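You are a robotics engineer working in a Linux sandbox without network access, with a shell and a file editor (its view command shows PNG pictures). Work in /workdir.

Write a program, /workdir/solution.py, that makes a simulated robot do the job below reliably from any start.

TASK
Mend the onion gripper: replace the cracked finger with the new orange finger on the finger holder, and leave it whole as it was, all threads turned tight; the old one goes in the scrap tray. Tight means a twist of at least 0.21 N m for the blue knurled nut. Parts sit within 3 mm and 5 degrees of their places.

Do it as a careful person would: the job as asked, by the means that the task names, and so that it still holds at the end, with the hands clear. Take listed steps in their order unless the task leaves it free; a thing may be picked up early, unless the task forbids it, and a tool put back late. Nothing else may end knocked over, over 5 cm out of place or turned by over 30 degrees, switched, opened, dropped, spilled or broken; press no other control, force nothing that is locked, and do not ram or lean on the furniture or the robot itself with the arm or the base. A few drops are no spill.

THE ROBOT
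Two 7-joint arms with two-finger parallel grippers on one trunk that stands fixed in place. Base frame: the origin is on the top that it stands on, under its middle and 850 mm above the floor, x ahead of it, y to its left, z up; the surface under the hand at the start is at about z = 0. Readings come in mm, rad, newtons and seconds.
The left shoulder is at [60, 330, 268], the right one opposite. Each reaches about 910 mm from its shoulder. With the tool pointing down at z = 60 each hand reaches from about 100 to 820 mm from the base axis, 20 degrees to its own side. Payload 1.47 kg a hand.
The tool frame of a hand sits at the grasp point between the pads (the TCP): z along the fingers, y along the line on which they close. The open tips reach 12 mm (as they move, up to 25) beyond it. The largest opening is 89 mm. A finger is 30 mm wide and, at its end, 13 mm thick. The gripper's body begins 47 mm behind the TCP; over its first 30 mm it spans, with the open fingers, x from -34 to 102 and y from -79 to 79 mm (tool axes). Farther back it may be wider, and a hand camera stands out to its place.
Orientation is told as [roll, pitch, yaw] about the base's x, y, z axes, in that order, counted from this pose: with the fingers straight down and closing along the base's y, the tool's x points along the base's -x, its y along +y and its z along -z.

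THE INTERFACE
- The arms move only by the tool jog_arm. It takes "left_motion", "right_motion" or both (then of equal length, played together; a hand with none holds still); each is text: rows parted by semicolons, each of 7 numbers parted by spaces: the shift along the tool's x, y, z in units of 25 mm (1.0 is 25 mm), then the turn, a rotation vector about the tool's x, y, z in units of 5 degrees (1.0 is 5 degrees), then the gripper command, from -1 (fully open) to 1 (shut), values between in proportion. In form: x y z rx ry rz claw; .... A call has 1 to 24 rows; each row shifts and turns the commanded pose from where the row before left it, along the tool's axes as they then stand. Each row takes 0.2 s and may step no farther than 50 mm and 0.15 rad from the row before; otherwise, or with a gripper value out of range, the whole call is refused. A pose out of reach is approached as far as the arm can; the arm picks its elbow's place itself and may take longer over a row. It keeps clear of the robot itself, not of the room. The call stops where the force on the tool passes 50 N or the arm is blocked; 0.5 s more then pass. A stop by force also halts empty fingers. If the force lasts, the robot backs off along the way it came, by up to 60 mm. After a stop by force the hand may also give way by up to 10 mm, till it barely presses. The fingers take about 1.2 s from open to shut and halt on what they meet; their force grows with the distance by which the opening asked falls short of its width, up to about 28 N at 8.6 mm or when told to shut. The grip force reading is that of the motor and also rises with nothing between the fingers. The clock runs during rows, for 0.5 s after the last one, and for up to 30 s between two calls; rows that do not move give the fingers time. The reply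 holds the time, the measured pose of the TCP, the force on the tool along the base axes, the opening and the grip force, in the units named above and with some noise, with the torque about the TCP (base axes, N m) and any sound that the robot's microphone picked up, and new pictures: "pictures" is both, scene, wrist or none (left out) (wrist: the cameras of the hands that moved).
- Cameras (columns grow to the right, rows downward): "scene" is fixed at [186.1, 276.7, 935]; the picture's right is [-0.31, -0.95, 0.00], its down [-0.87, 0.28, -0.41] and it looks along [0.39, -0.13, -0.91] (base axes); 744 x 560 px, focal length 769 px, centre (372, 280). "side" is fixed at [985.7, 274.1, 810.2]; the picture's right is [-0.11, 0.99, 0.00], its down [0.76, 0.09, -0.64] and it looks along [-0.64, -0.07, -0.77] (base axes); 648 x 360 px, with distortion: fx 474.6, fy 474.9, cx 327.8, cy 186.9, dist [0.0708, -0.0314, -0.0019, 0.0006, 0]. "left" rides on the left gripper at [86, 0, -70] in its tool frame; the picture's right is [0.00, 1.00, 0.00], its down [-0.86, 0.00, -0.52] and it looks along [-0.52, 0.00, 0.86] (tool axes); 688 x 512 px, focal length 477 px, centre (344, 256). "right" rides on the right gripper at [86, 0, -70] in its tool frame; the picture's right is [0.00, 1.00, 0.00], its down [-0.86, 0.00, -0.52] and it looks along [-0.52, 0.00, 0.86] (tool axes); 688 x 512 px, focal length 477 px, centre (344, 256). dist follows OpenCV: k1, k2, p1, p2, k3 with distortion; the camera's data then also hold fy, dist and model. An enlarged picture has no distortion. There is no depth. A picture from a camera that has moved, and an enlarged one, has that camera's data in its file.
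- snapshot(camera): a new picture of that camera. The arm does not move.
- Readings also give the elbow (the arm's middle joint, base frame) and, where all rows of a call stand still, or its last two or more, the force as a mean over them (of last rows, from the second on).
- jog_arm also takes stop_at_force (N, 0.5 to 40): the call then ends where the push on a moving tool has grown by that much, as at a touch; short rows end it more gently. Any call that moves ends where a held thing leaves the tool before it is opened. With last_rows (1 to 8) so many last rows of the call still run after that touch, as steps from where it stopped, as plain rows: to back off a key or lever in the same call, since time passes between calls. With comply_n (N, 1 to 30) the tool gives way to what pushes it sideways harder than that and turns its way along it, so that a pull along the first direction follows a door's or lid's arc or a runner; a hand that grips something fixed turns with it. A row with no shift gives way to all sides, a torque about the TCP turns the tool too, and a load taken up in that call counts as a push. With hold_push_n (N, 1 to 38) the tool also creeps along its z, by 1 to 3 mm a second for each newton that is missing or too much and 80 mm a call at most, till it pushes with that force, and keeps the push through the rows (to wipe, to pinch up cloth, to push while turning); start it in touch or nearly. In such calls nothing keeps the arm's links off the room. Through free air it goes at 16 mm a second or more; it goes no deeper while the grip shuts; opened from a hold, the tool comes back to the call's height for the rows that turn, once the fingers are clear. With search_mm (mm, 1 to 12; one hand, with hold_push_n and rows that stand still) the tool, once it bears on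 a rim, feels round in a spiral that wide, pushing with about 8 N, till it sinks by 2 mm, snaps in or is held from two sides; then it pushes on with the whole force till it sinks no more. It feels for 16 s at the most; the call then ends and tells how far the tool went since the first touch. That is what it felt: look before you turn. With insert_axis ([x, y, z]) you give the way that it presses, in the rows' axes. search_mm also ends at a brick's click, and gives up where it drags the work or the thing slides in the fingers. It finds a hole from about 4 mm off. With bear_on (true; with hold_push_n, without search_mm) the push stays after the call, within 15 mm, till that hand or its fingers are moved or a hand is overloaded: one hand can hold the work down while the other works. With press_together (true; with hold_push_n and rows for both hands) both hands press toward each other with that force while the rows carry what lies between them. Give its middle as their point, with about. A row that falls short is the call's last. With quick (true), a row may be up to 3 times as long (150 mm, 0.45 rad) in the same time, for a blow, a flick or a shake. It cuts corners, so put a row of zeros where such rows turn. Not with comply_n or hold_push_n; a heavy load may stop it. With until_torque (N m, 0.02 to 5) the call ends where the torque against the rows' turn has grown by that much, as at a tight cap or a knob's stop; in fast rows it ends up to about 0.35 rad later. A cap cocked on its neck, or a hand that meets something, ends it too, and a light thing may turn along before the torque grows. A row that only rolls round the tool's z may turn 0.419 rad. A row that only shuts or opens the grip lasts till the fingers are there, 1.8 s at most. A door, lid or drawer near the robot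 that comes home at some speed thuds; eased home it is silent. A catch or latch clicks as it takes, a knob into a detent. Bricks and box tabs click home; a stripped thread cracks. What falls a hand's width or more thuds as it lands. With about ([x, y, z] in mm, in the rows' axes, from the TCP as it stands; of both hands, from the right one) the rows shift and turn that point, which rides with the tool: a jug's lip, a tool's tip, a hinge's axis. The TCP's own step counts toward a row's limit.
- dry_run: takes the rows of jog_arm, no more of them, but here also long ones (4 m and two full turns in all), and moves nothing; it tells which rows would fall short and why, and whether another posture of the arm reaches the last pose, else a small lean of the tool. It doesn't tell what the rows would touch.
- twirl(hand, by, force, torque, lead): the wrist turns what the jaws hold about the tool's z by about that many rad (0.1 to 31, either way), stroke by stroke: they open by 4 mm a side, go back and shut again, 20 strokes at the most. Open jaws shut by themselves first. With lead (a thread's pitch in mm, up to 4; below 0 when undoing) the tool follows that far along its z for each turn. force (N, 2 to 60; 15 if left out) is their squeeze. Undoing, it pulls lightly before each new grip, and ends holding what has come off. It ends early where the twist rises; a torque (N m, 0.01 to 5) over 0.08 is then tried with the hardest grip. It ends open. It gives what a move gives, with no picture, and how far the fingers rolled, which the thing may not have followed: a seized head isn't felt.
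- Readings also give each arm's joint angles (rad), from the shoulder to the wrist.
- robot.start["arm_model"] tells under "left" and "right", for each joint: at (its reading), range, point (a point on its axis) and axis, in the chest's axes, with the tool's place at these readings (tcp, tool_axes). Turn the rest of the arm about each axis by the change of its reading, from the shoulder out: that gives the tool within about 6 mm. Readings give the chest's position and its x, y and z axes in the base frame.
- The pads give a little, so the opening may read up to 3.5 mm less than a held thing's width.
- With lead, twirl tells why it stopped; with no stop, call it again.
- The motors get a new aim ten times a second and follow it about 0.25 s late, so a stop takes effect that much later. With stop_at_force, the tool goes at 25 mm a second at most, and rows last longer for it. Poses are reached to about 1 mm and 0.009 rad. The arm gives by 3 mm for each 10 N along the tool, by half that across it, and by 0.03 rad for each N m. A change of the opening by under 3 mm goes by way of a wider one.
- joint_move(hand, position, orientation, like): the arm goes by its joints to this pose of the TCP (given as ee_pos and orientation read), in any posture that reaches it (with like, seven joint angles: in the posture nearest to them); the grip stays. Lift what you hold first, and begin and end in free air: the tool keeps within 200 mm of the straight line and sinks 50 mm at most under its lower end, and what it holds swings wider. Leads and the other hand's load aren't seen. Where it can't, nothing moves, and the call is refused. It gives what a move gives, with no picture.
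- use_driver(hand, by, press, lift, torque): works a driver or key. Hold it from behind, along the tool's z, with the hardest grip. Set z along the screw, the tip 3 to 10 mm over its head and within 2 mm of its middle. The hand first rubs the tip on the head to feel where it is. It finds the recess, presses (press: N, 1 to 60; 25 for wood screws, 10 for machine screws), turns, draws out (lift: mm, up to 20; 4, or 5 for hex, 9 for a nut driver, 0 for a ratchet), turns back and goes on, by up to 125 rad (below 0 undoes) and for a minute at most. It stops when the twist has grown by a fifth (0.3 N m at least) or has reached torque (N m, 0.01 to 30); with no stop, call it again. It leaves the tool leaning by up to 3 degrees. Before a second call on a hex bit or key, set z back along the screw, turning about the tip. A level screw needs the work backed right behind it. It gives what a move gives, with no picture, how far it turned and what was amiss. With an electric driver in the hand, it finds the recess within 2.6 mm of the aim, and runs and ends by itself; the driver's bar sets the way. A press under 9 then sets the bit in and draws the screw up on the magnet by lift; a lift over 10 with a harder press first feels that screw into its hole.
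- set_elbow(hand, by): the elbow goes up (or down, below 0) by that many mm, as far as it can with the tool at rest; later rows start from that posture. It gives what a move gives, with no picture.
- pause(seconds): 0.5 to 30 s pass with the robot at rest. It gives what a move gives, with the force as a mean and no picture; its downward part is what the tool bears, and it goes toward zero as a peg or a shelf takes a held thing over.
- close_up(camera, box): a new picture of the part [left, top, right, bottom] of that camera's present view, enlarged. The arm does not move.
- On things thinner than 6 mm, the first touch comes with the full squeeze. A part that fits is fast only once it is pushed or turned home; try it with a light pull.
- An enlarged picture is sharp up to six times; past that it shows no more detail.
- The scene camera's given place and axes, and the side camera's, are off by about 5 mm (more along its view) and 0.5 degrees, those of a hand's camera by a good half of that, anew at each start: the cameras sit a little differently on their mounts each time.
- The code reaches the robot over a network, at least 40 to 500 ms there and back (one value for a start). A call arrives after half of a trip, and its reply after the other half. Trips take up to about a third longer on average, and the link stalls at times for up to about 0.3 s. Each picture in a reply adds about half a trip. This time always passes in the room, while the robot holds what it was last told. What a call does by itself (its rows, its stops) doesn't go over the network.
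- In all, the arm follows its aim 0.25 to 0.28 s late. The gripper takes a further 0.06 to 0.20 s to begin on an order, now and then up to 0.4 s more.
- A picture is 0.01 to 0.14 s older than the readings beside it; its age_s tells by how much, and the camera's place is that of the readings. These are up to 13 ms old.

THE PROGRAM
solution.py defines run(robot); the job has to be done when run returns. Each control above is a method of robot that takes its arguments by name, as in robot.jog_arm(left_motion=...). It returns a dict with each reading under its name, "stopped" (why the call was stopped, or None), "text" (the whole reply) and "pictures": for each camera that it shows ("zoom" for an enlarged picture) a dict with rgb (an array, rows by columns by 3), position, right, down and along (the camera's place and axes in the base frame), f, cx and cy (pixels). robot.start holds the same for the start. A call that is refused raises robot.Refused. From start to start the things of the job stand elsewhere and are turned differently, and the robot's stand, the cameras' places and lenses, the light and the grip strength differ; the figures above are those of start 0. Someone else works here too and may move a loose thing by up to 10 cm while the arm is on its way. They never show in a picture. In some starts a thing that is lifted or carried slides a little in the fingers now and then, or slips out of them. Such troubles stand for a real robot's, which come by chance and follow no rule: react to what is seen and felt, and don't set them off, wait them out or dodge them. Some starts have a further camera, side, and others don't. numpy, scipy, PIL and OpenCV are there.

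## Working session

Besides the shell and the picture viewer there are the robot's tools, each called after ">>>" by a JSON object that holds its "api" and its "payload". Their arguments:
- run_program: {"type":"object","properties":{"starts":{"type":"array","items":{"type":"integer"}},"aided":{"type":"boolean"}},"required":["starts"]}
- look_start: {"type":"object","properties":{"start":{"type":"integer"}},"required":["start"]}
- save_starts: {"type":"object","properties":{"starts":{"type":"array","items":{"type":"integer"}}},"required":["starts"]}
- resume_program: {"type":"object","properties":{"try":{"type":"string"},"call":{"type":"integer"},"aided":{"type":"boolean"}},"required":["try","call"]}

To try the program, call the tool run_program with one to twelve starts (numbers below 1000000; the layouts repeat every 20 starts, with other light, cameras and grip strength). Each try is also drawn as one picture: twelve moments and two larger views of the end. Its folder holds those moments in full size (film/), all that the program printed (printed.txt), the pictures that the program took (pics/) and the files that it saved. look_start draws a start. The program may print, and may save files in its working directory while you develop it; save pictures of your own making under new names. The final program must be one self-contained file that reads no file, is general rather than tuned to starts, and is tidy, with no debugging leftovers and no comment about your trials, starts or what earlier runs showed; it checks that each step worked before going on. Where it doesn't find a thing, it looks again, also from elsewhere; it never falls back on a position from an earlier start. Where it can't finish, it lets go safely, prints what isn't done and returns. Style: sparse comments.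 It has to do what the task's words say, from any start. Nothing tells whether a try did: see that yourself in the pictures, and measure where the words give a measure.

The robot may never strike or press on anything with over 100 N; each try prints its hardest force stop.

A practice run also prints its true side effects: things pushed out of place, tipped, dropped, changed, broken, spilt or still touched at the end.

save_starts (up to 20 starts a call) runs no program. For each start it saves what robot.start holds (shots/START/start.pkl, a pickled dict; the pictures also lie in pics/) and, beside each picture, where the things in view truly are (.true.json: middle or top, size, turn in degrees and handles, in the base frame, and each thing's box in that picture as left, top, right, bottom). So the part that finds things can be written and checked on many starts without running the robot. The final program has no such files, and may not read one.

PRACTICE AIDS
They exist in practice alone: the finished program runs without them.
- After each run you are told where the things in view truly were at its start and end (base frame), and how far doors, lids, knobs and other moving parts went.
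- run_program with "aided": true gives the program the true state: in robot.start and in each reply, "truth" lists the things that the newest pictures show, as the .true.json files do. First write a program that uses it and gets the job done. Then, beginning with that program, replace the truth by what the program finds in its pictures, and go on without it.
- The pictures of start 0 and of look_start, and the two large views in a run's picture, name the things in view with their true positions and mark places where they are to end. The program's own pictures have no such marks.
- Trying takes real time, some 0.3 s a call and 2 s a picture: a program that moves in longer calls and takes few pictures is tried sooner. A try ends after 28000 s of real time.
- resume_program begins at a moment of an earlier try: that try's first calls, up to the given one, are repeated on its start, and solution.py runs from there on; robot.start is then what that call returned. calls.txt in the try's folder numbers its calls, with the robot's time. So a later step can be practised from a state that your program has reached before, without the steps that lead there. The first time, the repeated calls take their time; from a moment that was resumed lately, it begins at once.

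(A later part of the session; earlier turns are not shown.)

```bash
cd /workdir && ./build.sh final && wc -l solution.py && cat build.sh && cat src/a_head.py src/b_models.py
```

```text
1287 solution.py
1287 solution.py
#!/bin/bash
cd /workdir
if [ "$1" = final ]; then cat src/[a-y]_*.py > solution.py; else cat src/[a-z]_*.py > solution.py; fi
python3 -c "import ast;ast.parse(open('solution.py').read())" && wc -l solution.py
"""Mend the onion gripper: nut off, cover off, swap the cracked finger, cover on, nut tight.

Lengths are in mm, angles in degrees unless a name says otherwise. A pose is a 4 x 4 matrix.
"""
from collections import namedtuple
from contextlib import suppress
from functools import lru_cache

import cv2
import numpy as np
from scipy.spatial import ConvexHull
from scipy.spatial.transform import Rotation

UP = np.array([0.0, 0.0, 1.0])
TOOL_DOWN = np.diag([-1.0, 1.0, -1.0])


class Trouble(Exception):
    """A step could not be done."""


class Lost(Trouble):
    """A part is not where it should be."""


# ---------------------------------------------------------------- geometry

def turn(axis, angle):
    return Rotation.from_rotvec(np.radians(angle) * unit(axis)).as_matrix()


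def unit(v):
    v = np.asarray(v, float)
    return v / max(np.linalg.norm(v), 1e-9)


def pose(place=(0, 0, 0), axes=None):
    out = np.eye(4)
    out[:3, 3] = place
    if axes is not None:
        out[:3, :3] = axes
    return out


def flat(x, y, z=0.0, yaw=0.0):
    return pose((x, y, z), turn(UP, yaw))


def apply(frame, points):
    return np.asarray(points, float) @ frame[:3, :3].T + frame[:3, 3]


def inverse(frame):
    return np.linalg.inv(frame)


def shifted(frame, by):
    return pose(frame[:3, 3] + by, frame[:3, :3])


def backed(tool, by):
    return shifted(tool, -by * tool[:3, 2])


def nudged(frame, step):
    """The frame moved along and turned about its own axes (mm, degrees)."""
    return frame @ pose(step[:3], Rotation.from_rotvec(np.radians(step[3:6])).as_matrix())


def heading(v):
    return np.degrees(np.arctan2(v[1], v[0]))


def wrap(angle):
    return (angle + 180) % 360 - 180


def angle_between(a, b):
    return np.degrees(np.arccos(np.clip(unit(a) @ unit(b), -1, 1)))


def lean(frame):
    return angle_between(frame[:3, 2], UP)


def swing(a, b):
    """The least rotation that takes direction a to direction b."""
    axis = np.cross(a, b)
    if np.linalg.norm(axis) < 1e-6:
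        axis = np.cross(a, [1.0, 0.3, 0.0])
    return turn(axis, angle_between(a, b))


def downward(place, yaw, tilt=0.0):
    """A tool pose that points down; a tilt above 0 lifts the camera's side."""
    return pose(place, turn(UP, yaw) @ TOOL_DOWN @ turn((0, 1, 0), tilt))


def yaw_of(tool):
    return heading(swing(tool[:3, 2], -UP) @ tool[:3, 1]) - 90


def gap(a, b):
    """The level distance between two frames."""
    return np.linalg.norm(a[:2, 3] - b[:2, 3])


def difference(a, b):
    """The step, as nudged takes it, that leads from frame a to frame b."""
    step = inverse(a) @ b
    return np.r_[step[:3, 3], Rotation.from_matrix(step[:3, :3]).as_rotvec(degrees=True)]


class Solid:
    """A convex piece. With a tint, its outline is looked for in pictures."""

    def __init__(self, points, tint=None):
        hull = ConvexHull(points)
        self.points = np.asarray(points, float)[hull.vertices]
        self.planes = np.unique(np.round(hull.equations, 4), axis=0)
        self.tint, self.top = tint, self.points[:, 2].max()

    def distance(self, points):
        return (points @ self.planes[:, :3].T + self.planes[:, 3]).max(axis=1)

    def hides(self, eye, points):
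        start = self.planes[:, :3] @ eye + self.planes[:, 3]
        rate = (points - eye) @ self.planes[:, :3].T
        cut = -start / np.where(np.abs(rate) < 1e-9, 1e-9, rate)
        enter = np.where(rate < 0, cut, 0).max(axis=1)
        leave = np.where(rate < 0, 1, cut).min(axis=1)
        return (enter < leave) & (enter < 0.995)


def box(x, y, z, tint=None, rounding=0.0):
    corners = np.array([[a, b, c] for a in x for b in y for c in z], float)
    if not rounding:
        return Solid(corners, tint)
    outward = np.sign(corners - corners.mean(axis=0))
    bulge = [unit([a, b, c]) for a in (0, 1) for b in (0, 1) for c in (0, 1) if a or b or c]
    return Solid(np.vstack([corners + outward * rounding * (b - 1) for b in bulge]), tint)


def drum(radius, z, tint=None, sides=48):
    a = np.linspace(0, 2 * np.pi, sides, endpoint=False)
    return Solid(np.vstack([np.c_[radius * np.cos(a), radius * np.sin(a), np.full(sides, h)] for h in z]), tint)


def moved(solids, frame):
    return [Solid(apply(frame, s.points), s.tint) for s in solids]


def corners(solids):
    return np.vstack([s.points for s in solids])


def skin(solids, spacing=9.0):
    """Points all over the solids."""
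    points = [corners(solids)]
    for solid in solids:
        low, high = solid.points.min(axis=0), solid.points.max(axis=0)
        ticks = [np.linspace(a, b, int((b - a) / spacing) + 2) for a, b in zip(low, high)]
        grid = np.stack(np.meshgrid(*ticks), axis=3).reshape(-1, 3)
        depth = solid.distance(grid)
        points.append(grid[(depth < 0.1) & (depth > -spacing / 2)])
    return np.vstack(points)


def lowest(frame, points):
    return apply(frame, points)[:, 2].min()


# ---------------------------------------------------------------- the hand, in the tool's frame

OPEN, CAMERA = 89.2, (86, 0, -70)
WRIST_RING, WRIST_RADIUS = drum(76, (-247, -246), sides=12).points, 90.0


def tip_reach(width):
    """How far the fingertips stand out beyond the TCP."""
    return np.interp(width, (0, 18, 27, 36, 49, 67, 89), (24.6, 25.3, 25.0, 24.4, 23.0, 19.5, 12.0))


def jaws(width):
    tip, inner = tip_reach(width), width / 2
    return [part for s in (-1, 1) for part in (
        box((-15.5, 15.5), (s * (inner - 0.5), s * (inner + 13)), (tip - 62, tip + 0.5)),
        box((-18, 18), (s * (inner + 8), s * (inner + 34)), (-60, tip - 36)))]


@lru_cache(None)
def hand_points(width):
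    """Points on the jaws, and points on the body with its camera."""
    side = max(48, width / 2 + 35)
    body = [box((-34, 34), (-side, side), (-100, -47)), box((30, 104), (-25, 25), (-120, -47)),
            box((-58, 50), (-52, 52), (-200, -85))]
    return skin(jaws(width)), skin(body)


# ---------------------------------------------------------------- the things

# A tint is two weightings of red, green and blue; the lesser sum is high on the piece and low round it.
BLUE, RED = (-0.5, -0.1, 0.35) * 2, (0.3, -0.3, 0.0) * 2
LIGHT, DARK = (0.2, 0.3, 0.2) * 2, (-0.2, -0.3, -0.2) * 2
ORANGE, BROWN = (0.3, 0.0, -0.3, 0.0, 0.6, -0.6), (0.9, -0.1, -0.9, 0.0, 1.8, -1.8)

PALM_TOP, HEAD_TOP, COVER_TOP, LEAD_IN, STUD_TOP = 108.0, 124.0, 141.0, 148.5, 153.0
HOLDER_TOP, TRAY_FLOOR, BLADE, PITCH = 94.0, 4.0, 80.0, 1.25


def finger(tint):
    blade = [[x, side * y, z] for x in (-10, 10) for side in (-1, 1) for y, z in ((7, 0), (7, -10), (1.5, -BLADE))]
    return [box((-14, 14), (-10, 10), (0, 16), tint, 1.5), Solid(blade, tint)]


# Origins: nut and cover under their middles, a finger under its head, the others on the table.
NUT = [drum(14.4, (4.7, 15.5), BLUE), drum(9, (0, 4.7), BLUE, 16)]
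COVER = [drum(43, (0, 4), LIGHT, 96), drum(18, (4, 17), sides=24)]
PALM, FOOT = box((-50, 50), (-50, 50), (98, PALM_TOP), DARK), box((-85, 35), (-65, 65), (0, 14))
STAND = [PALM, FOOT, box((-82, -50), (-12, 12), (10, 110)), drum(4, (PALM_TOP, STUD_TOP), sides=12)]
HOLDER = [box((-30, 30), (-30, 30), (0, 6)), box((-18, 18), (-22, 22), (6, HOLDER_TOP))]
TRAY = [box((-75, 75), (-36, 36), (0, 26), RED, 3)]
TRAY_WALLS = [box((-75, 75), (-36, 36), (0, TRAY_FLOOR)),
              *(box((s * 72, s * 75), (-36, 36), (0, 26)) for s in (-1, 1)),
              *(box((-75, 75), (s * 33, s * 36), (0, 26)) for s in (-1, 1))]
NUT_SEAT, NUT_LOOSE = flat(0, 0, COVER_TOP), flat(0, 0, LEAD_IN)
COVER_SEAT, SPARE_SEAT = flat(0, 0, HEAD_TOP), flat(0, 0, HOLDER_TOP)
SLOTS = [flat(0, 0, 0, a) @ flat(34, 0, PALM_TOP, 90) for a in (0, 90, 180, 270)]

# The jaws close to this width on a piece whose middle is at this height; their tips pass it by depth.
Grip = namedtuple("Grip", "width height depth yaws tilts")
ALL_ROUND = (180, 90, 270, 0, *(a for a in range(0, 360, 10) if a % 90))
NUT_GRIPS = [Grip(29.6, 10, 7.5, ALL_ROUND, (0,)), Grip(29.6, 10, 3, ALL_ROUND, (-22, 25, -35, 40, -42, 55, -60)),
             Grip(29.6, 10, 10, ALL_ROUND, (-90, -125, 137, -140, 145, 180))]
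COVER_GRIPS = [Grip(35.8, 10.5, 4.7, ALL_ROUND, (0,)), Grip(85.5, 2, 8, ALL_ROUND, (-125, -140, 180))]
FINGER_GRIPS = [Grip(27.7, 8, 6, (90, 270), (0,)), Grip(27.7, 8, 2, (90, 270), (-32, -45, -58, -84, 84)),
                Grip(19.7, 8, 2, (0, 180), (-32, -45, -58, -84, 84)),
                *(Grip(19.7, height, 8, (90, 270), (-85, 85, -115, 120, 138)) for height in (-30, -64))]


LEVEL_SLACK, STEADY_SLACK, FREE_SLACK = (8, 8, 0, 0, 0, 6), (8, 8, 8, 0, 0, 6), (8, 8, 8, 8, 8, 8)


class Thing:
    """Something on the table. Its seat is its pose in its host's frame, or in the base frame if it has no host."""

    slack = STEADY_SLACK

    def __init__(self, name, solids, blocks=None):
        self.name, self.solids, self.blocks = name, solids, blocks or solids
        self.host, self.seat, self.parts = None, None, []

    @property
    def pose(self):
        return self.seat if self.host is None else self.host.pose @ self.seat

    @property
    def top(self):
        """The middle of its top, in the base frame."""
        points = apply(self.pose, corners(s for s in self.model() if s.tint))
        return np.r_[(points.min(axis=0) + points.max(axis=0))[:2] / 2, points[:, 2].max()]

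    def put(self, seat, host=None):
        if self.host is not None:
            self.host.parts.remove(self)
        self.seat, self.host = seat, host
        if host is not None:
            host.parts.append(self)

    def correct(self, found):
        self.seat = found if self.host is None else inverse(self.host.pose) @ found

    def model(self):
        return self.solids + [s for part in self.parts for s in moved(part.solids, part.seat)]

    def obstacles(self):
        """Its pieces in the base frame, each drawn out down to the table."""
        pieces = [apply(self.pose, s.points) for s in self.blocks]
        return [Solid(np.vstack([p, p * [1, 1, 0]])) for p in pieces]

    def guesses(self):
        """The ways in which it may stand, wherever that is."""
        yaws = range(0, 180, 10) if self.seat is None else heading(self.pose[:, 0]) + np.arange(-40, 41, 10)
        return [flat(0, 0, 0, yaw) for yaw in yaws]


class Part(Thing):
    """A thing that is handled. Rests are its turns when it lies free; homes are the seats that it may fall into."""

    slack, slack_in_jaws, handy_slants = FREE_SLACK, (3, 0.7, 3, 1, 4, 1), (-12, 12)

    def __init__(self, name, solids, grips, rests, lift):
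        super().__init__(name, solids)
        self.grips, self.lift, self.homes = grips, lift, []
        self.rests = [pose(-lowest(pose(axes=r), corners(solids)) * UP, r) for r in rests]

    @property
    def bottom(self):
        return lowest(self.pose, corners(self.solids))

    @property
    def fallen(self):
        """Its pose if it rested on the table right below where it is."""
        return flat(*self.top[:2], 0, heading(self.pose[:, 0])) @ self.rests[0]

    def guesses(self):
        return [flat(0, 0, level, yaw) @ rest for level in (0, HEAD_TOP - 6) for rest in self.rests for yaw in range(0, 360, 12)]

    def likenesses(self):
        """Poses that look much like its own."""
        return [self.pose]

    def grasps(self):
        """Tool poses and widths for taking it, the straightest first."""
        found, floor = [], self.bottom + 1.5
        for grip in self.grips:
            tips = corners(jaws(grip.width))
            back = pose((0, 0, grip.depth - tip_reach(grip.width)))
            for tilt in grip.tilts:
                for yaw in grip.yaws:
                    tool = self.pose @ downward((0, 0, grip.height), yaw, tilt) @ back
                    if abs(tool[2, 1]) < (0.5 if tilt == 0 else 0.13) and tool[2, 2] < -0.53 and (self.host is None or tilt == 0):
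                        found.append((abs(tilt), shifted(tool, max(floor - lowest(tool, tips), 0) * UP), grip.width))
        return [(tool, width) for _, tool, width in sorted(found, key=lambda f: f[0])]


class Finger(Part):
    handy_slants = (-65, 12)

    def __init__(self, name):
        super().__init__(name, finger(ORANGE), FINGER_GRIPS, [turn((1, 0, 0), 84), turn((0, 1, 0), 87)], BLADE + 15)


class RoundPart(Part):
    def __init__(self, name, solids, grips, rests, lift):
        super().__init__(name, solids, grips, [turn((1, 0, 0), angle) for angle in rests], lift)

    def correct(self, found):
        """Its outline doesn't show its turn about its own axis."""
        if angle_between(self.pose[:, 2], found[:, 2]) < 20:
            found = pose(found[:3, 3], swing(self.pose[:3, 2], found[:3, 2]) @ self.pose[:3, :3])
        super().correct(found)

    def guesses(self, levels=(0, HEAD_TOP)):
        return [flat(0, 0, level, heading(self.pose[:, 0]) + yaw) @ rest for level in levels for rest in self.rests
                for yaw in range(0, 360, 360 if abs(rest[2, 2]) > 0.9 else 20)]

    def likenesses(self):
        middle = self.solids[0].points.mean(axis=0)
        others = self.guesses((0,)) if self.host is None else []
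        return [self.pose] + [shifted(other, apply(self.pose, middle) - apply(other, middle)) for other in others]


class Nut(RoundPart):
    """Its outline is too round to show a tilt."""

    slack, slack_in_jaws = STEADY_SLACK, (0, 0.7, 3, 0, 0, 0)
```

```bash
cd /workdir && cat src/c_vision.py src/d_arm.py
```

```text
# ---------------------------------------------------------------- seeing

class View:
    """A picture and its camera. Mount is the correction of the camera's given place."""

    def __init__(self, picture, mount, tool, width):
        self.rgb = np.asarray(picture["rgb"], np.float32)
        axes = np.array([picture["right"], picture["down"], picture["along"]], float).T
        self.given = pose(picture["position"], Rotation.from_matrix(axes).as_matrix())
        self.mount = mount
        self.f, self.centre = picture["f"], np.array([picture["cx"], picture["cy"]]) - 0.5
        self.size = np.array(self.rgb.shape[1::-1])
        self.tool = tool
        self.blinds = moved(jaws(width), tool)

    @property
    def camera(self):
        return nudged(self.given, self.mount)

    def project(self, points, camera=None):
        local = apply(inverse(self.camera if camera is None else camera), points)
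        return self.f * local[:, :2] / np.maximum(local[:, 2:], 1.0) + self.centre

    def on_level(self, pixels, z):
        camera = self.camera
        pixels = np.atleast_2d(pixels)
        rays = np.c_[(pixels - self.centre) / self.f, np.ones(len(pixels))] @ camera[:3, :3].T
        return camera[:3, 3] + rays * ((z - camera[2, 3]) / np.minimum(rays[:, 2:], -1e-3))

    def shows(self, points, margin=3, hiders=()):
        pixels, eye = self.project(points), self.camera[:3, 3]
        seen = np.all((pixels > margin) & (pixels < self.size - 1 - margin), axis=1)
        for solid in [*self.blinds, *hiders]:
            seen[seen] = ~solid.hides(eye, points[seen])
        return seen

    def sample(self, pixels):
        grid = np.ascontiguousarray(pixels, np.float32)
        return cv2.remap(self.rgb, grid[..., 0], grid[..., 1], cv2.INTER_CUBIC, borderMode=cv2.BORDER_REPLICATE)


def shade(rgb, tint):
    tint = np.asarray(tint, np.float32)
    return np.minimum(np.sum(rgb * tint[..., :3], axis=-1), np.sum(rgb * tint[..., 3:], axis=-1))


def outline(view, solids, frame, hiders=(), whole=False):
    """Points on the visible outlines of tinted solids: in the solids' frame, with outward normals and tints."""
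    eye = apply(inverse(frame), view.camera[:3, 3])
    found = [np.zeros((0, 11))]
    for solid in solids:
        if solid.tint is None:
            continue
        pixels = view.project(apply(frame, solid.points))
        ring = cv2.convexHull(pixels.astype(np.float32), returnPoints=False).ravel()
        ring = np.r_[ring, ring[0]]
        sides = np.diff(pixels[ring], axis=0)
        run = np.r_[0, np.cumsum(np.linalg.norm(sides, axis=1) + 1e-9)]
        at = np.linspace(0, run[-1], int(np.clip(run[-1] / 4, 24, 120)), endpoint=False) + 1e-6
        side = np.searchsorted(run, at) - 1
        points = np.stack([np.interp(at, run, c) for c in solid.points[ring].T], axis=1)
        normals = sides[side] @ [[0, -1], [1, 0]] / np.diff(run)[side, None]
        normals *= np.sign(np.sum(normals * (pixels[ring[side]] - pixels.mean(axis=0)), axis=1))[:, None]
        seen = np.ones(len(points), bool) if whole else view.shows(apply(frame, points), hiders=hiders)
        for other in solids:
            if other is not solid:
                seen &= ~other.hides(eye, points)
                if other.tint == solid.tint:
                    seen &= ~other.hides(eye, eye + 3 * (points - eye))
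        found.append(np.c_[points, normals, np.tile(solid.tint, (len(points), 1))][seen])
    found = np.vstack(found)
    return found[:, :3], found[:, 3:5], found[:, 5:]


def edges(view, pixels, normals, tints, reach):
    """How far along each normal the tint falls most steeply, and whether it does at all."""
    steps = np.arange(-reach - 1.5, reach + 1.6, 0.5)
    line = pixels[:, None] + steps[None, :, None] * normals[:, None]
    across = (normals @ [[0, -1], [1, 0]])[:, None]
    level = shade(sum(view.sample(line + k * across) for k in (-1, 0, 1)) / 3, tints[:, None])
    fall = level[:, :-4] - level[:, 4:]
    best = np.argmax(fall[:, 1:-1], axis=1) + 1
    a, b, c = (fall[np.arange(len(best)), best + k] for k in (-1, 0, 1))
    fine = np.clip(0.5 * (a - c) / np.minimum(a - 2 * b + c, -1e-6), -1, 1)
    return steps[best + 2] + 0.5 * fine, (b > 6) & (b >= a) & (b >= c)


def fit(views, solids, frame, slack, reaches=(12, 6, 3, 2), hiders=(), pivot=None, mount_slack=None):
    """Fit the outline of solids to the views; return their pose and the share of the outline that lies on edges.

    Slack is how far they may be off along and about the pivot's axes (else the base's).
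    With mount_slack the views' common mount is corrected as well.
    """
    pivot = pose(frame[:3, 3]) if pivot is None else pivot
    seat = inverse(pivot) @ frame
    slack = np.r_[slack, np.zeros(6) if mount_slack is None else mount_slack].astype(float)
    free = np.flatnonzero(slack)
    state, share = np.r_[np.zeros(6), views[0].mount], 0.0
    middle = apply(frame, corners(s for s in solids if s.tint).mean(axis=0))
    grain = max(1, *(0.42 * v.f / np.linalg.norm(middle - v.camera[:3, 3]) for v in views))

    def misses(x, marks):
        at = nudged(pivot, x) @ seat
        return np.concatenate([
            np.sum((v.project(apply(at, p), None if mount_slack is None else nudged(v.given, x[6:])) - q) * n, axis=1)
            for v, p, n, q in marks])

    for reach in np.multiply(reaches, grain):
        at, marks, tried = nudged(pivot, state) @ seat, [], 0
        for view in views:
            points, normals, tints = outline(view, solids, at, hiders)
            tried += len(points)
            if len(points):
                pixels = view.project(apply(at, points))
                offset, found = edges(view, pixels, normals, tints, reach)
                marks.append((view, points[found], normals[found], (pixels + offset[:, None] * normals)[found]))
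        if sum(len(m[1]) for m in marks) < 12:
            return at, 0.0
        for _ in range(4):
            miss = misses(state, marks)
            slope = np.stack([(misses(state + 0.01 * np.eye(12)[i], marks) - miss) / 0.01 for i in free], axis=1)
            weight = 0.5 / (1 + (miss / (0.3 * reach)) ** 2)
            state[free] -= np.linalg.solve(slope.T * weight @ slope + np.diag(slack[free] ** -2),
                                           slope.T * weight @ miss + state[free] / slack[free] ** 2)
        if mount_slack is not None:
            views[0].mount[:] = state[6:]
        share = np.sum(np.abs(misses(state, marks)) < 1.5 * grain) / tried
    return nudged(pivot, state) @ seat, share


def scan(view, solids, frames, count=10):
    """Slide each frame all over its level; return the poses whose outlines best meet edges."""
    tinted = corners(s for s in solids if s.tint)
    middle, across = tinted.mean(axis=0), np.ptp(tinted, axis=0).max()
    height = view.camera[2, 3] - apply(frames[0], middle)[2]
    blur = np.clip(across * view.f / max(height, 50) / 35, 2, 7)
    slopes = {}
    for tint in {s.tint for s in solids if s.tint}:
        slope = np.stack(np.gradient(cv2.GaussianBlur(shade(view.rgb, tint), (0, 0), blur))[::-1], axis=2) * blur
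        slopes[tint] = np.pad(slope / (np.linalg.norm(slope, axis=2, keepdims=True) + 4), ((1, 1), (1, 1), (0, 0)))
    columns, rows = (np.arange(0, n, 1.5 * blur) for n in view.size)
    tiles = [np.stack(np.meshgrid(c, r), axis=2).reshape(-1, 2)
             for c in np.array_split(columns, 3) for r in np.array_split(rows, 2)]
    to_camera, best = inverse(view.camera), []
    for frame in frames:
        centre = apply(frame, middle)
        for tile in tiles:
            places = view.on_level(tile, centre[2])
            origin = view.on_level(tile.mean(axis=0), centre[2])[0]
            at = shifted(frame, origin - centre)
            points, normals, tints = outline(view, solids, at, whole=True)
            if len(points) < 12:
                continue
            pick = np.linspace(0, len(points) - 1, min(len(points), 24 if across < 40 else 80)).astype(int)
            local = np.float32(apply(to_camera @ at, points[pick]))[:, None] + np.float32((places - origin) @ to_camera[:3, :3].T)
            pixels = np.clip(view.f * local[..., :2] / local[..., 2:] + view.centre + 1.5, 0, view.size + 1).astype(int)
            score = -sum(slopes[tuple(tints[k])][p[:, 1], p[:, 0]] @ normals[k] for k, p in zip(pick, pixels))
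            for _ in range(2):
                k = np.argmax(score)
                best.append((score[k] / len(pick), places[k], shifted(frame, places[k] - centre)))
                score[np.linalg.norm(places - places[k], axis=1) < 25] = -np.inf
    kept = []
    for _, place, frame in sorted(best, key=lambda b: -b[0]):
        if len(kept) < count and sum(np.linalg.norm(place - other) < 25 for other, _ in kept) < 4:
            kept.append((place, frame))
    return [frame for _, frame in kept]


def disc(radius):
    return cv2.getStructuringElement(cv2.MORPH_ELLIPSE, (2 * int(radius) + 1,) * 2)


def open_table(views, solids, middle, cell=2.0, half=420):
    """Bare spots and how far each is from the table's edge. The table is the smooth ground between the solids."""
    ticks = np.arange(-half, half, cell)
    places = np.dstack([*np.meshgrid(middle[0] + ticks, middle[1] + ticks), np.zeros((len(ticks),) * 2)])
    seen, rough = np.zeros((2, *places.shape[:2]), bool)
    for view in views:
        clear = np.zeros(view.size[::-1], np.uint8)
        clear[4:-4, 4:-4] = 1
        for solid in [*solids, *view.blinds]:
            shape = cv2.convexHull(np.clip(view.project(solid.points), -3000, 3000).astype(np.int32))
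            cv2.polylines(cv2.fillConvexPoly(clear, shape, 0), [shape], True, 0, 16)
        tone = cv2.GaussianBlur(np.log(view.rgb + 20), (0, 0), 1.5)
        slope = np.hypot(*np.gradient(tone, axis=(0, 1))).mean(axis=2)
        grid = np.float32(view.project(places.reshape(-1, 3))).reshape(*seen.shape, 2)
        here = cv2.remap(clear, grid, None, cv2.INTER_NEAREST) > 0
        seen |= here
        rough |= here & (cv2.remap(cv2.dilate(slope, np.ones((3, 3))), grid, None, cv2.INTER_LINEAR) > 0.02)
    room = cv2.distanceTransform(np.pad(np.uint8(seen & ~rough), 1), cv2.DIST_L2, 5)[1:-1, 1:-1] * cell
    feet = np.vstack([s.points[s.points[:, 2] < 5, :2] for s in solids])
    between = cv2.fillConvexPoly(np.zeros(seen.shape, np.uint8), cv2.convexHull(np.int32((feet - middle[:2] + half) / cell)), 1)
    labels = cv2.connectedComponents(np.uint8(room > 16))[1]
    table = np.isin(labels, labels[(cv2.dilate(between, np.ones((9, 9))) > 0) & (labels > 0)])
    rim = cv2.convexHull(np.float32(places[cv2.dilate(np.uint8(table), disc(14 / cell)) > 0][:, :2].tolist() + feet.tolist()))
    spots = places[::5, ::5][(table & (room > 22))[::5, ::5]]
    return spots, np.array([cv2.pointPolygonTest(rim, tuple(p[:2]), True) for p in spots])


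# ---------------------------------------------------------------- the arm

class Arm:
    """One arm. Aim is the commanded pose of its tool; parts holds what is in its jaws."""

    def __init__(self, robot, side):
        self.robot, self.side, self.reply = robot, side, robot.start
        self.sign = 1 if side == "left" else -1
        self.shoulder = np.array([60.0, 330.0 * self.sign, 268.0])
        self.aim, self.opening = self.pose, OPEN
        self.mount, self.parts, self.held_width = np.zeros(6), [], 0.0

    def reading(self, name):
        return self.reply[f"{self.side}_{name}"]

    @property
    def pose(self):
        return pose(self.reading("ee_pos"), Rotation.from_euler("xyz", self.reading("orientation")).as_matrix() @ TOOL_DOWN)

    @property
    def width(self):
        return self.reading("width")

    @property
    def wrist(self):
        return self.sign * np.degrees(self.reading("joint angles")[6])

    def azimuth(self, tool):
        return heading(tool[:3, 3] - self.shoulder)

    def roll(self, tool):
        """About where the wrist's last joint stands with the tool in this pose."""
        return wrap(yaw_of(tool) - self.azimuth(tool) + 180)

    def rolled(self, place, roll):
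        return downward(place, roll - 180 + self.azimuth(pose(place)))

    def within_reach(self, place):
        """The nearest place at that height which the tool reaches pointing down."""
        out = (place - self.shoulder) * [1, 1, 0]
        far = 66 + np.sqrt(635 ** 2 - (place[2] - 21) ** 2)
        return place + unit(out) * (np.clip(np.linalg.norm(out), 200, far) - np.linalg.norm(out))

    def path(self, stops, step=40.0, turn_step=8.0):
        """Poses along straight lines through the stops; the wrist turns the way that its range allows."""
        poses, a = [], self.aim
        roll = self.wrist + wrap(self.roll(a) - self.wrist)
        for b in stops:
            change = wrap(self.roll(b) - roll)
            change = change if abs(change) < 20 else self.roll(b) - roll
            spin = change + wrap(self.azimuth(b) - self.azimuth(a))
            leans = [Rotation.from_matrix(turn(UP, -yaw_of(t)) @ t[:3, :3] @ TOOL_DOWN).as_rotvec() for t in (a, b)]
            angle = np.hypot(spin, np.degrees(np.linalg.norm(leans[1] - leans[0])))
            count = int(max(np.linalg.norm(b[:3, 3] - a[:3, 3]) / step, angle / turn_step)) + 1
            for share in np.arange(1, count + 1) / count:
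                leaning = Rotation.from_rotvec(leans[0] + share * (leans[1] - leans[0])).as_matrix()
                axes = turn(UP, yaw_of(a) + share * spin) @ leaning @ TOOL_DOWN
                poses.append(pose(a[:3, 3] + share * (b[:3, 3] - a[:3, 3]), axes))
            a, roll = b, roll + change
        return poses

    def motion(self, poses):
        rows = [[*difference(a, b) / np.repeat((25, 5), 3), 1 - 2 * self.opening / OPEN]
                for a, b in zip([self.aim, *poses], poses)]
        return {f"{self.side}_motion": "; ".join(" ".join(f"{v:.5f}" for v in row) for row in rows)}

    def reaches(self, stops):
        poses = self.path(stops, 150, 45)
        return "fall short" not in self.robot.dry_run(**self.motion(poses))["text"]

    def follow(self, poses, **options):
        """Play the poses; return whether they were played to the end."""
        for first in range(0, len(poses), 24):
            batch = poses[first:first + 24]
            self.reply = self.robot.jog_arm(**self.motion(batch), **options)
            stopped = self.reply["stopped"]
            if stopped and "on the row's line" in self.reply["text"]:
                self.aim = self.nearest_on([self.aim, *batch])
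            elif stopped or "hold_push_n" in options or np.linalg.norm(difference(batch[-1], self.pose)) > 3.5:
                self.aim = self.pose
            else:
                self.aim = batch[-1]
            if self.parts and (self.width < self.held_width - 6 or "left the tool" in (stopped or "")):
                part = self.parts[0]
                part.put(part.fallen)
                raise Lost(f"the {part.name} slipped out of the jaws")
            if stopped:
                return False
        return True

    def nearest_on(self, poses):
        along = [nudged(a, share * difference(a, b)) for a, b in zip(poses, poses[1:]) for share in np.linspace(0, 1, 21)]
        return min(along, key=lambda t: np.linalg.norm(difference(t, self.pose)))

    def move(self, *stops, step=40.0):
        if not self.follow(self.path(stops, step)):
            raise Trouble(f"the arm was stopped: {self.reply['stopped']}")

    def feel(self, goal, force=4.0, step=4.0):
        """Move gently; return whether the goal was reached without a touch."""
        return self.follow(self.path([goal], step, 1.5), stop_at_force=force)

    def rise(self, height, force=12.0):
        return self.feel(shifted(self.aim, height * UP), force, 5.0)

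    def descend(self, goal, stages, point=(0, 0, 0), line=UP):
        """Come down a line to the goal by stages, steering a point of the tool onto it. False at a touch."""
        error = np.zeros(3)
        for height in stages:
            if not self.feel(shifted(goal, height * line - error)):
                return False
            miss = apply(self.pose, point) - apply(goal, point) - height * line
            error += miss * [0.8, 0.8, 0.5]
        return True

    def grip(self, opening):
        self.opening = min(opening, OPEN)
        self.follow([self.aim])

    def hold(self, part):
        part.put(inverse(self.pose) @ part.pose, self)
        self.held_width = self.width

    def screw(self, angle, **options):
        """Roll about the tool's z, clockwise from above if above 0, following the thread's lead."""
        count = int(abs(angle) / 23) + 1
        steps = [(0, 0, PITCH * a / 360, 0, 0, a) for a in np.arange(1, count + 1) * angle / count]
        return self.follow([nudged(self.aim, np.array(step)) for step in steps], **options)

    def wind(self, roll):
        """Roll the open hand till the wrist's last joint stands there."""
        angle = self.wrist - roll
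        count = int(abs(angle) / 23) + 1
        self.follow([self.aim @ flat(0, 0, 0, a) for a in np.arange(1, count + 1) * angle / count])

    def raise_elbow(self):
        self.reply = self.robot.set_elbow(hand=self.side, by=300)

    @property
    def flipped(self):
        """Whether a tilted move has left the wrist turned over, where it has less reach."""
        return self.reading("joint angles")[5] < 0

    def unflip(self):
        tool = self.rolled(self.within_reach(self.aim[:3, 3]), 0)
        with suppress(self.robot.Refused):
            self.reply = self.robot.joint_move(hand=self.side, position=tool[:3, 3].tolist(), like=[0, 0, 0, 1.6, 0, 1.5, 0],
                                               orientation=[0, 0, np.radians(wrap(yaw_of(tool)))])
            self.aim = self.pose

    def look(self):
        self.reply = {**self.reply, **self.robot.snapshot(camera=self.side)}
        return View(self.reply["pictures"][self.side], self.mount, self.pose, self.width)
```

```bash
cd /workdir && cat src/e_bench.py
```

```text
# ---------------------------------------------------------------- the bench

SURE, CLEAR_HEIGHT = 0.6, 175.0


class Bench:
    """What is known of the things on the table, and how to look for them."""

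    def __init__(self, robot):
        self.robot, self.arm = robot, Arm(robot, "left")
        self.stand, self.holder = Thing("onion gripper", STAND), Thing("finger holder", HOLDER)
        self.tray = Thing("scrap tray", TRAY, TRAY_WALLS)
        self.nut = Nut("nut", NUT, NUT_GRIPS, (0, 180, 90), 20)
        self.cover = RoundPart("cover", COVER, COVER_GRIPS, (0, 180), 45)
        self.fingers, self.new = [Finger("finger") for _ in SLOTS], Finger("new finger")
        for part, seat in zip([self.nut, self.cover, *self.fingers], [NUT_SEAT, COVER_SEAT, *SLOTS]):
            part.put(seat, self.stand)
        self.new.put(SPARE_SEAT, self.holder)
        self.nut.homes, self.cover.homes = [(NUT_LOOSE, self.stand)], [(COVER_SEAT, self.stand)]
        self.old = self.slot = self.spots = self.margins = None

    def things(self, but=None):
        """The things whose places are known, but for one and what sits in it."""
        wholes = [self.stand, self.holder, self.tray, self.nut, self.cover, self.new, *self.fingers]
        wholes = [t for t in wholes if t.host is None and t.seat is not None and t is not but]
        return wholes + [part for t in wholes for part in t.parts if part is not but]

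    def hiders(self, but):
        return [s for t in self.things(but) + self.arm.parts for s in moved(t.blocks, t.pose)]

    def obstacles(self, but=None):
        return [s for t in self.things(but) for s in t.obstacles()]

    def clearance(self, part, frame):
        """How high the part, in this pose, is over what lies under it."""
        points = apply(frame, corners(part.solids))
        heights = [points[:, 2]]
        for solid in self.hiders(part):
            over = solid.distance(points * (1, 1, 0) + (solid.top - 2) * UP) < 0
            heights.append(points[over & (points[:, 2] > solid.top - 8), 2] - solid.top)
        return np.concatenate(heights).min()

    def is_clear(self, tool, width, solids, room):
        """Whether hand and wrist are clear of the table and the solids with the tool in this pose."""
        tips, body = (apply(tool, points) for points in hand_points(round(width)))
        wrist = apply(tool, WRIST_RING)
        return body[:, 2].min() > 3 and wrist[:, 2].min() > WRIST_RADIUS and all(
            s.distance(body).min() > max(room, 5) and s.distance(wrist).min() > WRIST_RADIUS
            and (s.top < tips[:, 2].min() or s.distance(tips).min() > room) for s in solids)

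    def has_room(self, tool, width, obstacles, room, roll_limit=160):
        return (abs(self.arm.roll(tool)) < roll_limit and self.is_clear(tool, width, obstacles, room)
                and self.arm.reaches([*self.route(tool), tool]))

    def hang(self, tool):
        """How far the hand and its load reach below the TCP."""
        points = [*hand_points(30)] + [apply(part.seat, corners(part.solids)) for part in self.arm.parts]
        return tool[2, 3] - lowest(tool, np.vstack(points))

    def route(self, goal):
        """Up, across and down to the goal, but no lower than what clears everything."""
        start = self.arm.aim
        level = CLEAR_HEIGHT + max(self.hang(start), self.hang(goal))
        return [shifted(t, max(level - t[2, 3], 0) * UP) for t in (start, goal)]

    def travel(self, goal):
        arm, tilted = self.arm, angle_between(goal[:3, 2], -UP) > 15
        step = 10 if arm.parts else 40
        if arm.flipped and not tilted:
            arm.move(shifted(self.route(goal)[0], 70 * UP), step=step)
            arm.unflip()
        arm.move(*self.route(goal), step=step)
        if tilted:
            arm.raise_elbow()

    def look_from(self, place, roll):
        self.travel(self.arm.rolled(self.arm.within_reach(np.asarray(place, float)), np.clip(roll, -155, 155)))
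        return self.arm.look()

    def look_at(self, thing, height, roll):
        return self.look_from(thing.top + height * UP, roll)

    def vantages(self, middle):
        """Wide views of a place, then of its surroundings."""
        for offset in ((0, 0), (0, -200), (0, 200), (150, 0), (-150, 0), (0, -400)):
            place = np.r_[middle[:2] + offset, 350]
            for roll in (85, -95):
                yield self.look_from(place + 90 * self.arm.rolled(place, roll)[:3, 0], roll)

    def refit(self, thing, views, reaches=(12, 6, 3, 2)):
        """Correct the thing's place by the views; return whether they show it there."""
        found, share = fit(views, thing.model(), thing.pose, LEVEL_SLACK, reaches, self.hiders(thing))
        if share > SURE:
            thing.correct(found)
        return share > SURE

    def view_pair(self, part):
        """Two new views of a part, from different sides on which little hides it."""
        arm, points, hiders = self.arm, apply(part.pose, corners(part.solids)), self.hiders(part)
        above, now = np.r_[part.top[:2], max(part.top[2] + 110, 200)], arm.roll(arm.aim)
        tools = {roll: arm.rolled(above, roll) @ pose((40, 0, 0)) for roll in range(-150, 151, 30)}
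        hidden = {roll: np.any([s.hides(apply(tool, CAMERA), points) for s in hiders], axis=0).mean() for roll, tool in tools.items()}
        pairs = [(a, b) for a in tools for b in tools if abs(wrap(a - b)) >= 90]
        pair = min(pairs, key=lambda p: hidden[p[0]] + hidden[p[1]] + (abs(p[0] - now) + abs(p[1] - p[0])) / 2000)
        return [self.look_from(tools[roll][:3, 3], roll) for roll in pair]

    def measure(self, part):
        """Fit a part to two new views; return whether they show it there. Of likenesses, the one that rests wins."""
        views, hiders = self.view_pair(part), self.hiders(part)
        if part.host is self.stand:
            self.refit(self.stand, views)
        fits = [fit(views, part.solids, start, part.slack, (20, 12, 6, 3, 2), hiders) for start in part.likenesses()]
        found, share = max(fits, key=lambda f: f[1] - 0.04 * min(abs(self.clearance(part, f[0])), 8))
        off = self.clearance(part, found) if part.host is None else 0.0
        if share <= SURE or not -6 < off < 30:
            return False
        part.correct(shifted(found, -off * UP) if abs(off) < 3 else found)
        return True

    def spot(self, thing, view):
        """Look for the thing all over one view."""
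        model, hiders, before, tried = thing.model(), self.hiders(thing), thing.seat, []
        fits = [fit([view], model, guess, thing.slack, hiders=hiders) for guess in scan(view, model, thing.guesses())]
        for found, share in sorted(fits, key=lambda f: -f[1]):
            if isinstance(thing, Part):
                thing.put(found)
                if share > 0.55 and abs(self.clearance(thing, found)) < 35 and sum(gap(found, t) < 25 for t in tried) < 2:
                    tried.append(found)
                    if self.measure(thing):
                        return True
                thing.put(before)
            elif share > SURE and all(gap(found, t.pose) > 45 for t in self.things(thing)):
                thing.put(shifted(found, -found[2, 3] * UP))
                return True
        return False

    def search(self, thing):
        known = [t.top for t in (thing, self.stand) if t.seat is not None]
        for view in self.vantages(known[0] if known else self.arm.shoulder + (450, 0, 0)):
            if self.spot(thing, view):
                return view
        raise Trouble(f"the {thing.name} was not found")

    def locate(self, thing, height, roll):
        """Measure the thing from near; search for it if it is no longer there."""
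        for aside in (0, 0, 70, -70, 140):
            view = self.look_at(thing, height, wrap(roll + aside))
            if self.refit(thing, [view]):
                return view
            if not self.spot(thing, view):
                self.search(thing)
        raise Trouble(f"the {thing.name} could not be measured")

    def find(self, part):
        """Look for a part that has left the hand: where it should be, in the seats near by, then all round."""
        fallen = part.fallen
        for seat, host in [(part.seat, part.host)] + [(s, h) for s, h in part.homes if gap(h.pose @ s, fallen) < 60]:
            part.put(seat, host)
            if self.measure(part):
                return
        part.put(fallen)
        self.search(part)

    def calibrate(self):
        """Measure the stand from all round, and with it how the camera sits on the hand."""
        for _ in range(3):
            self.arm.mount[:] = 0
            if self.stand.seat is None or not self.spot(self.stand, self.look_at(self.stand, 170, 100)):
                self.search(self.stand)
            views = [self.look_at(self.stand, height, roll) for height, roll in ((150, 100), (60, 10), (105, -80), (45, -150))]
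            found, share = fit(views, self.stand.model(), self.stand.pose, LEVEL_SLACK, (16, 9, 5, 3, 2, 2),
                               mount_slack=(2, 2, 5, 0.4, 0.4, 0.4))
            if share > SURE:
                turns = [found @ flat(0, 0, 0, a) for a in (0, 90, 180, 270)]
                foot = [Solid(FOOT.points, DARK), Solid(PALM.points), *STAND[2:]]
                self.stand.put(max(turns, key=lambda t: fit(views, foot, t, (1, 1, 0, 0, 0, 0), (4, 3))[1]))
                return
        raise Trouble("the onion gripper could not be measured")

    def survey(self):
        """Find the stand, the holder, the tray and the bare parts of the table."""
        arm = self.arm
        for camera in (arm.side, "scene"):
            if self.spot(self.stand, View(self.robot.start["pictures"][camera], arm.mount, arm.pose, arm.width)):
                break
        self.calibrate()
        views = [self.look_at(self.stand, 200, 85)]
        for thing in (self.holder, self.tray):
            if not self.spot(thing, views[0]):
                views.append(self.search(thing))
        middle = np.mean([t.top for t in (self.stand, self.holder, self.tray)], axis=0) * (1, 1, 0)
        views += [self.look_from(middle + (0, -90, 350), roll) for roll in (85, -70)]
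        for thing in (self.holder, self.tray):
            self.refit(thing, views)
        self.spots, self.margins = open_table(views, self.hiders(None), middle)

    def find_cracked(self):
        """The cracked finger is the one that has lost its orange."""
        views = [self.locate(self.stand, 130, roll) for roll in (0, 90)]
        patch = np.array([[x, y, 16] for x in (-8, 0, 8) for y in (-5, 0, 5)])
        shades = [max(np.median(shade(v.sample(v.project(apply(f.pose, patch))[None]), ORANGE)) for v in views)
                  for f in self.fingers]
        if min(shades) > 0.7 * np.median(shades):
            raise Trouble("no finger looks cracked")
        self.old = self.fingers[int(np.argmin(shades))]
        self.old.name, self.old.solids, self.slot = "cracked finger", finger(BROWN), self.old.seat
        self.old.homes = [(self.slot, self.stand)]
        self.new.homes = [(self.slot, self.stand), (SPARE_SEAT, self.holder)]
```

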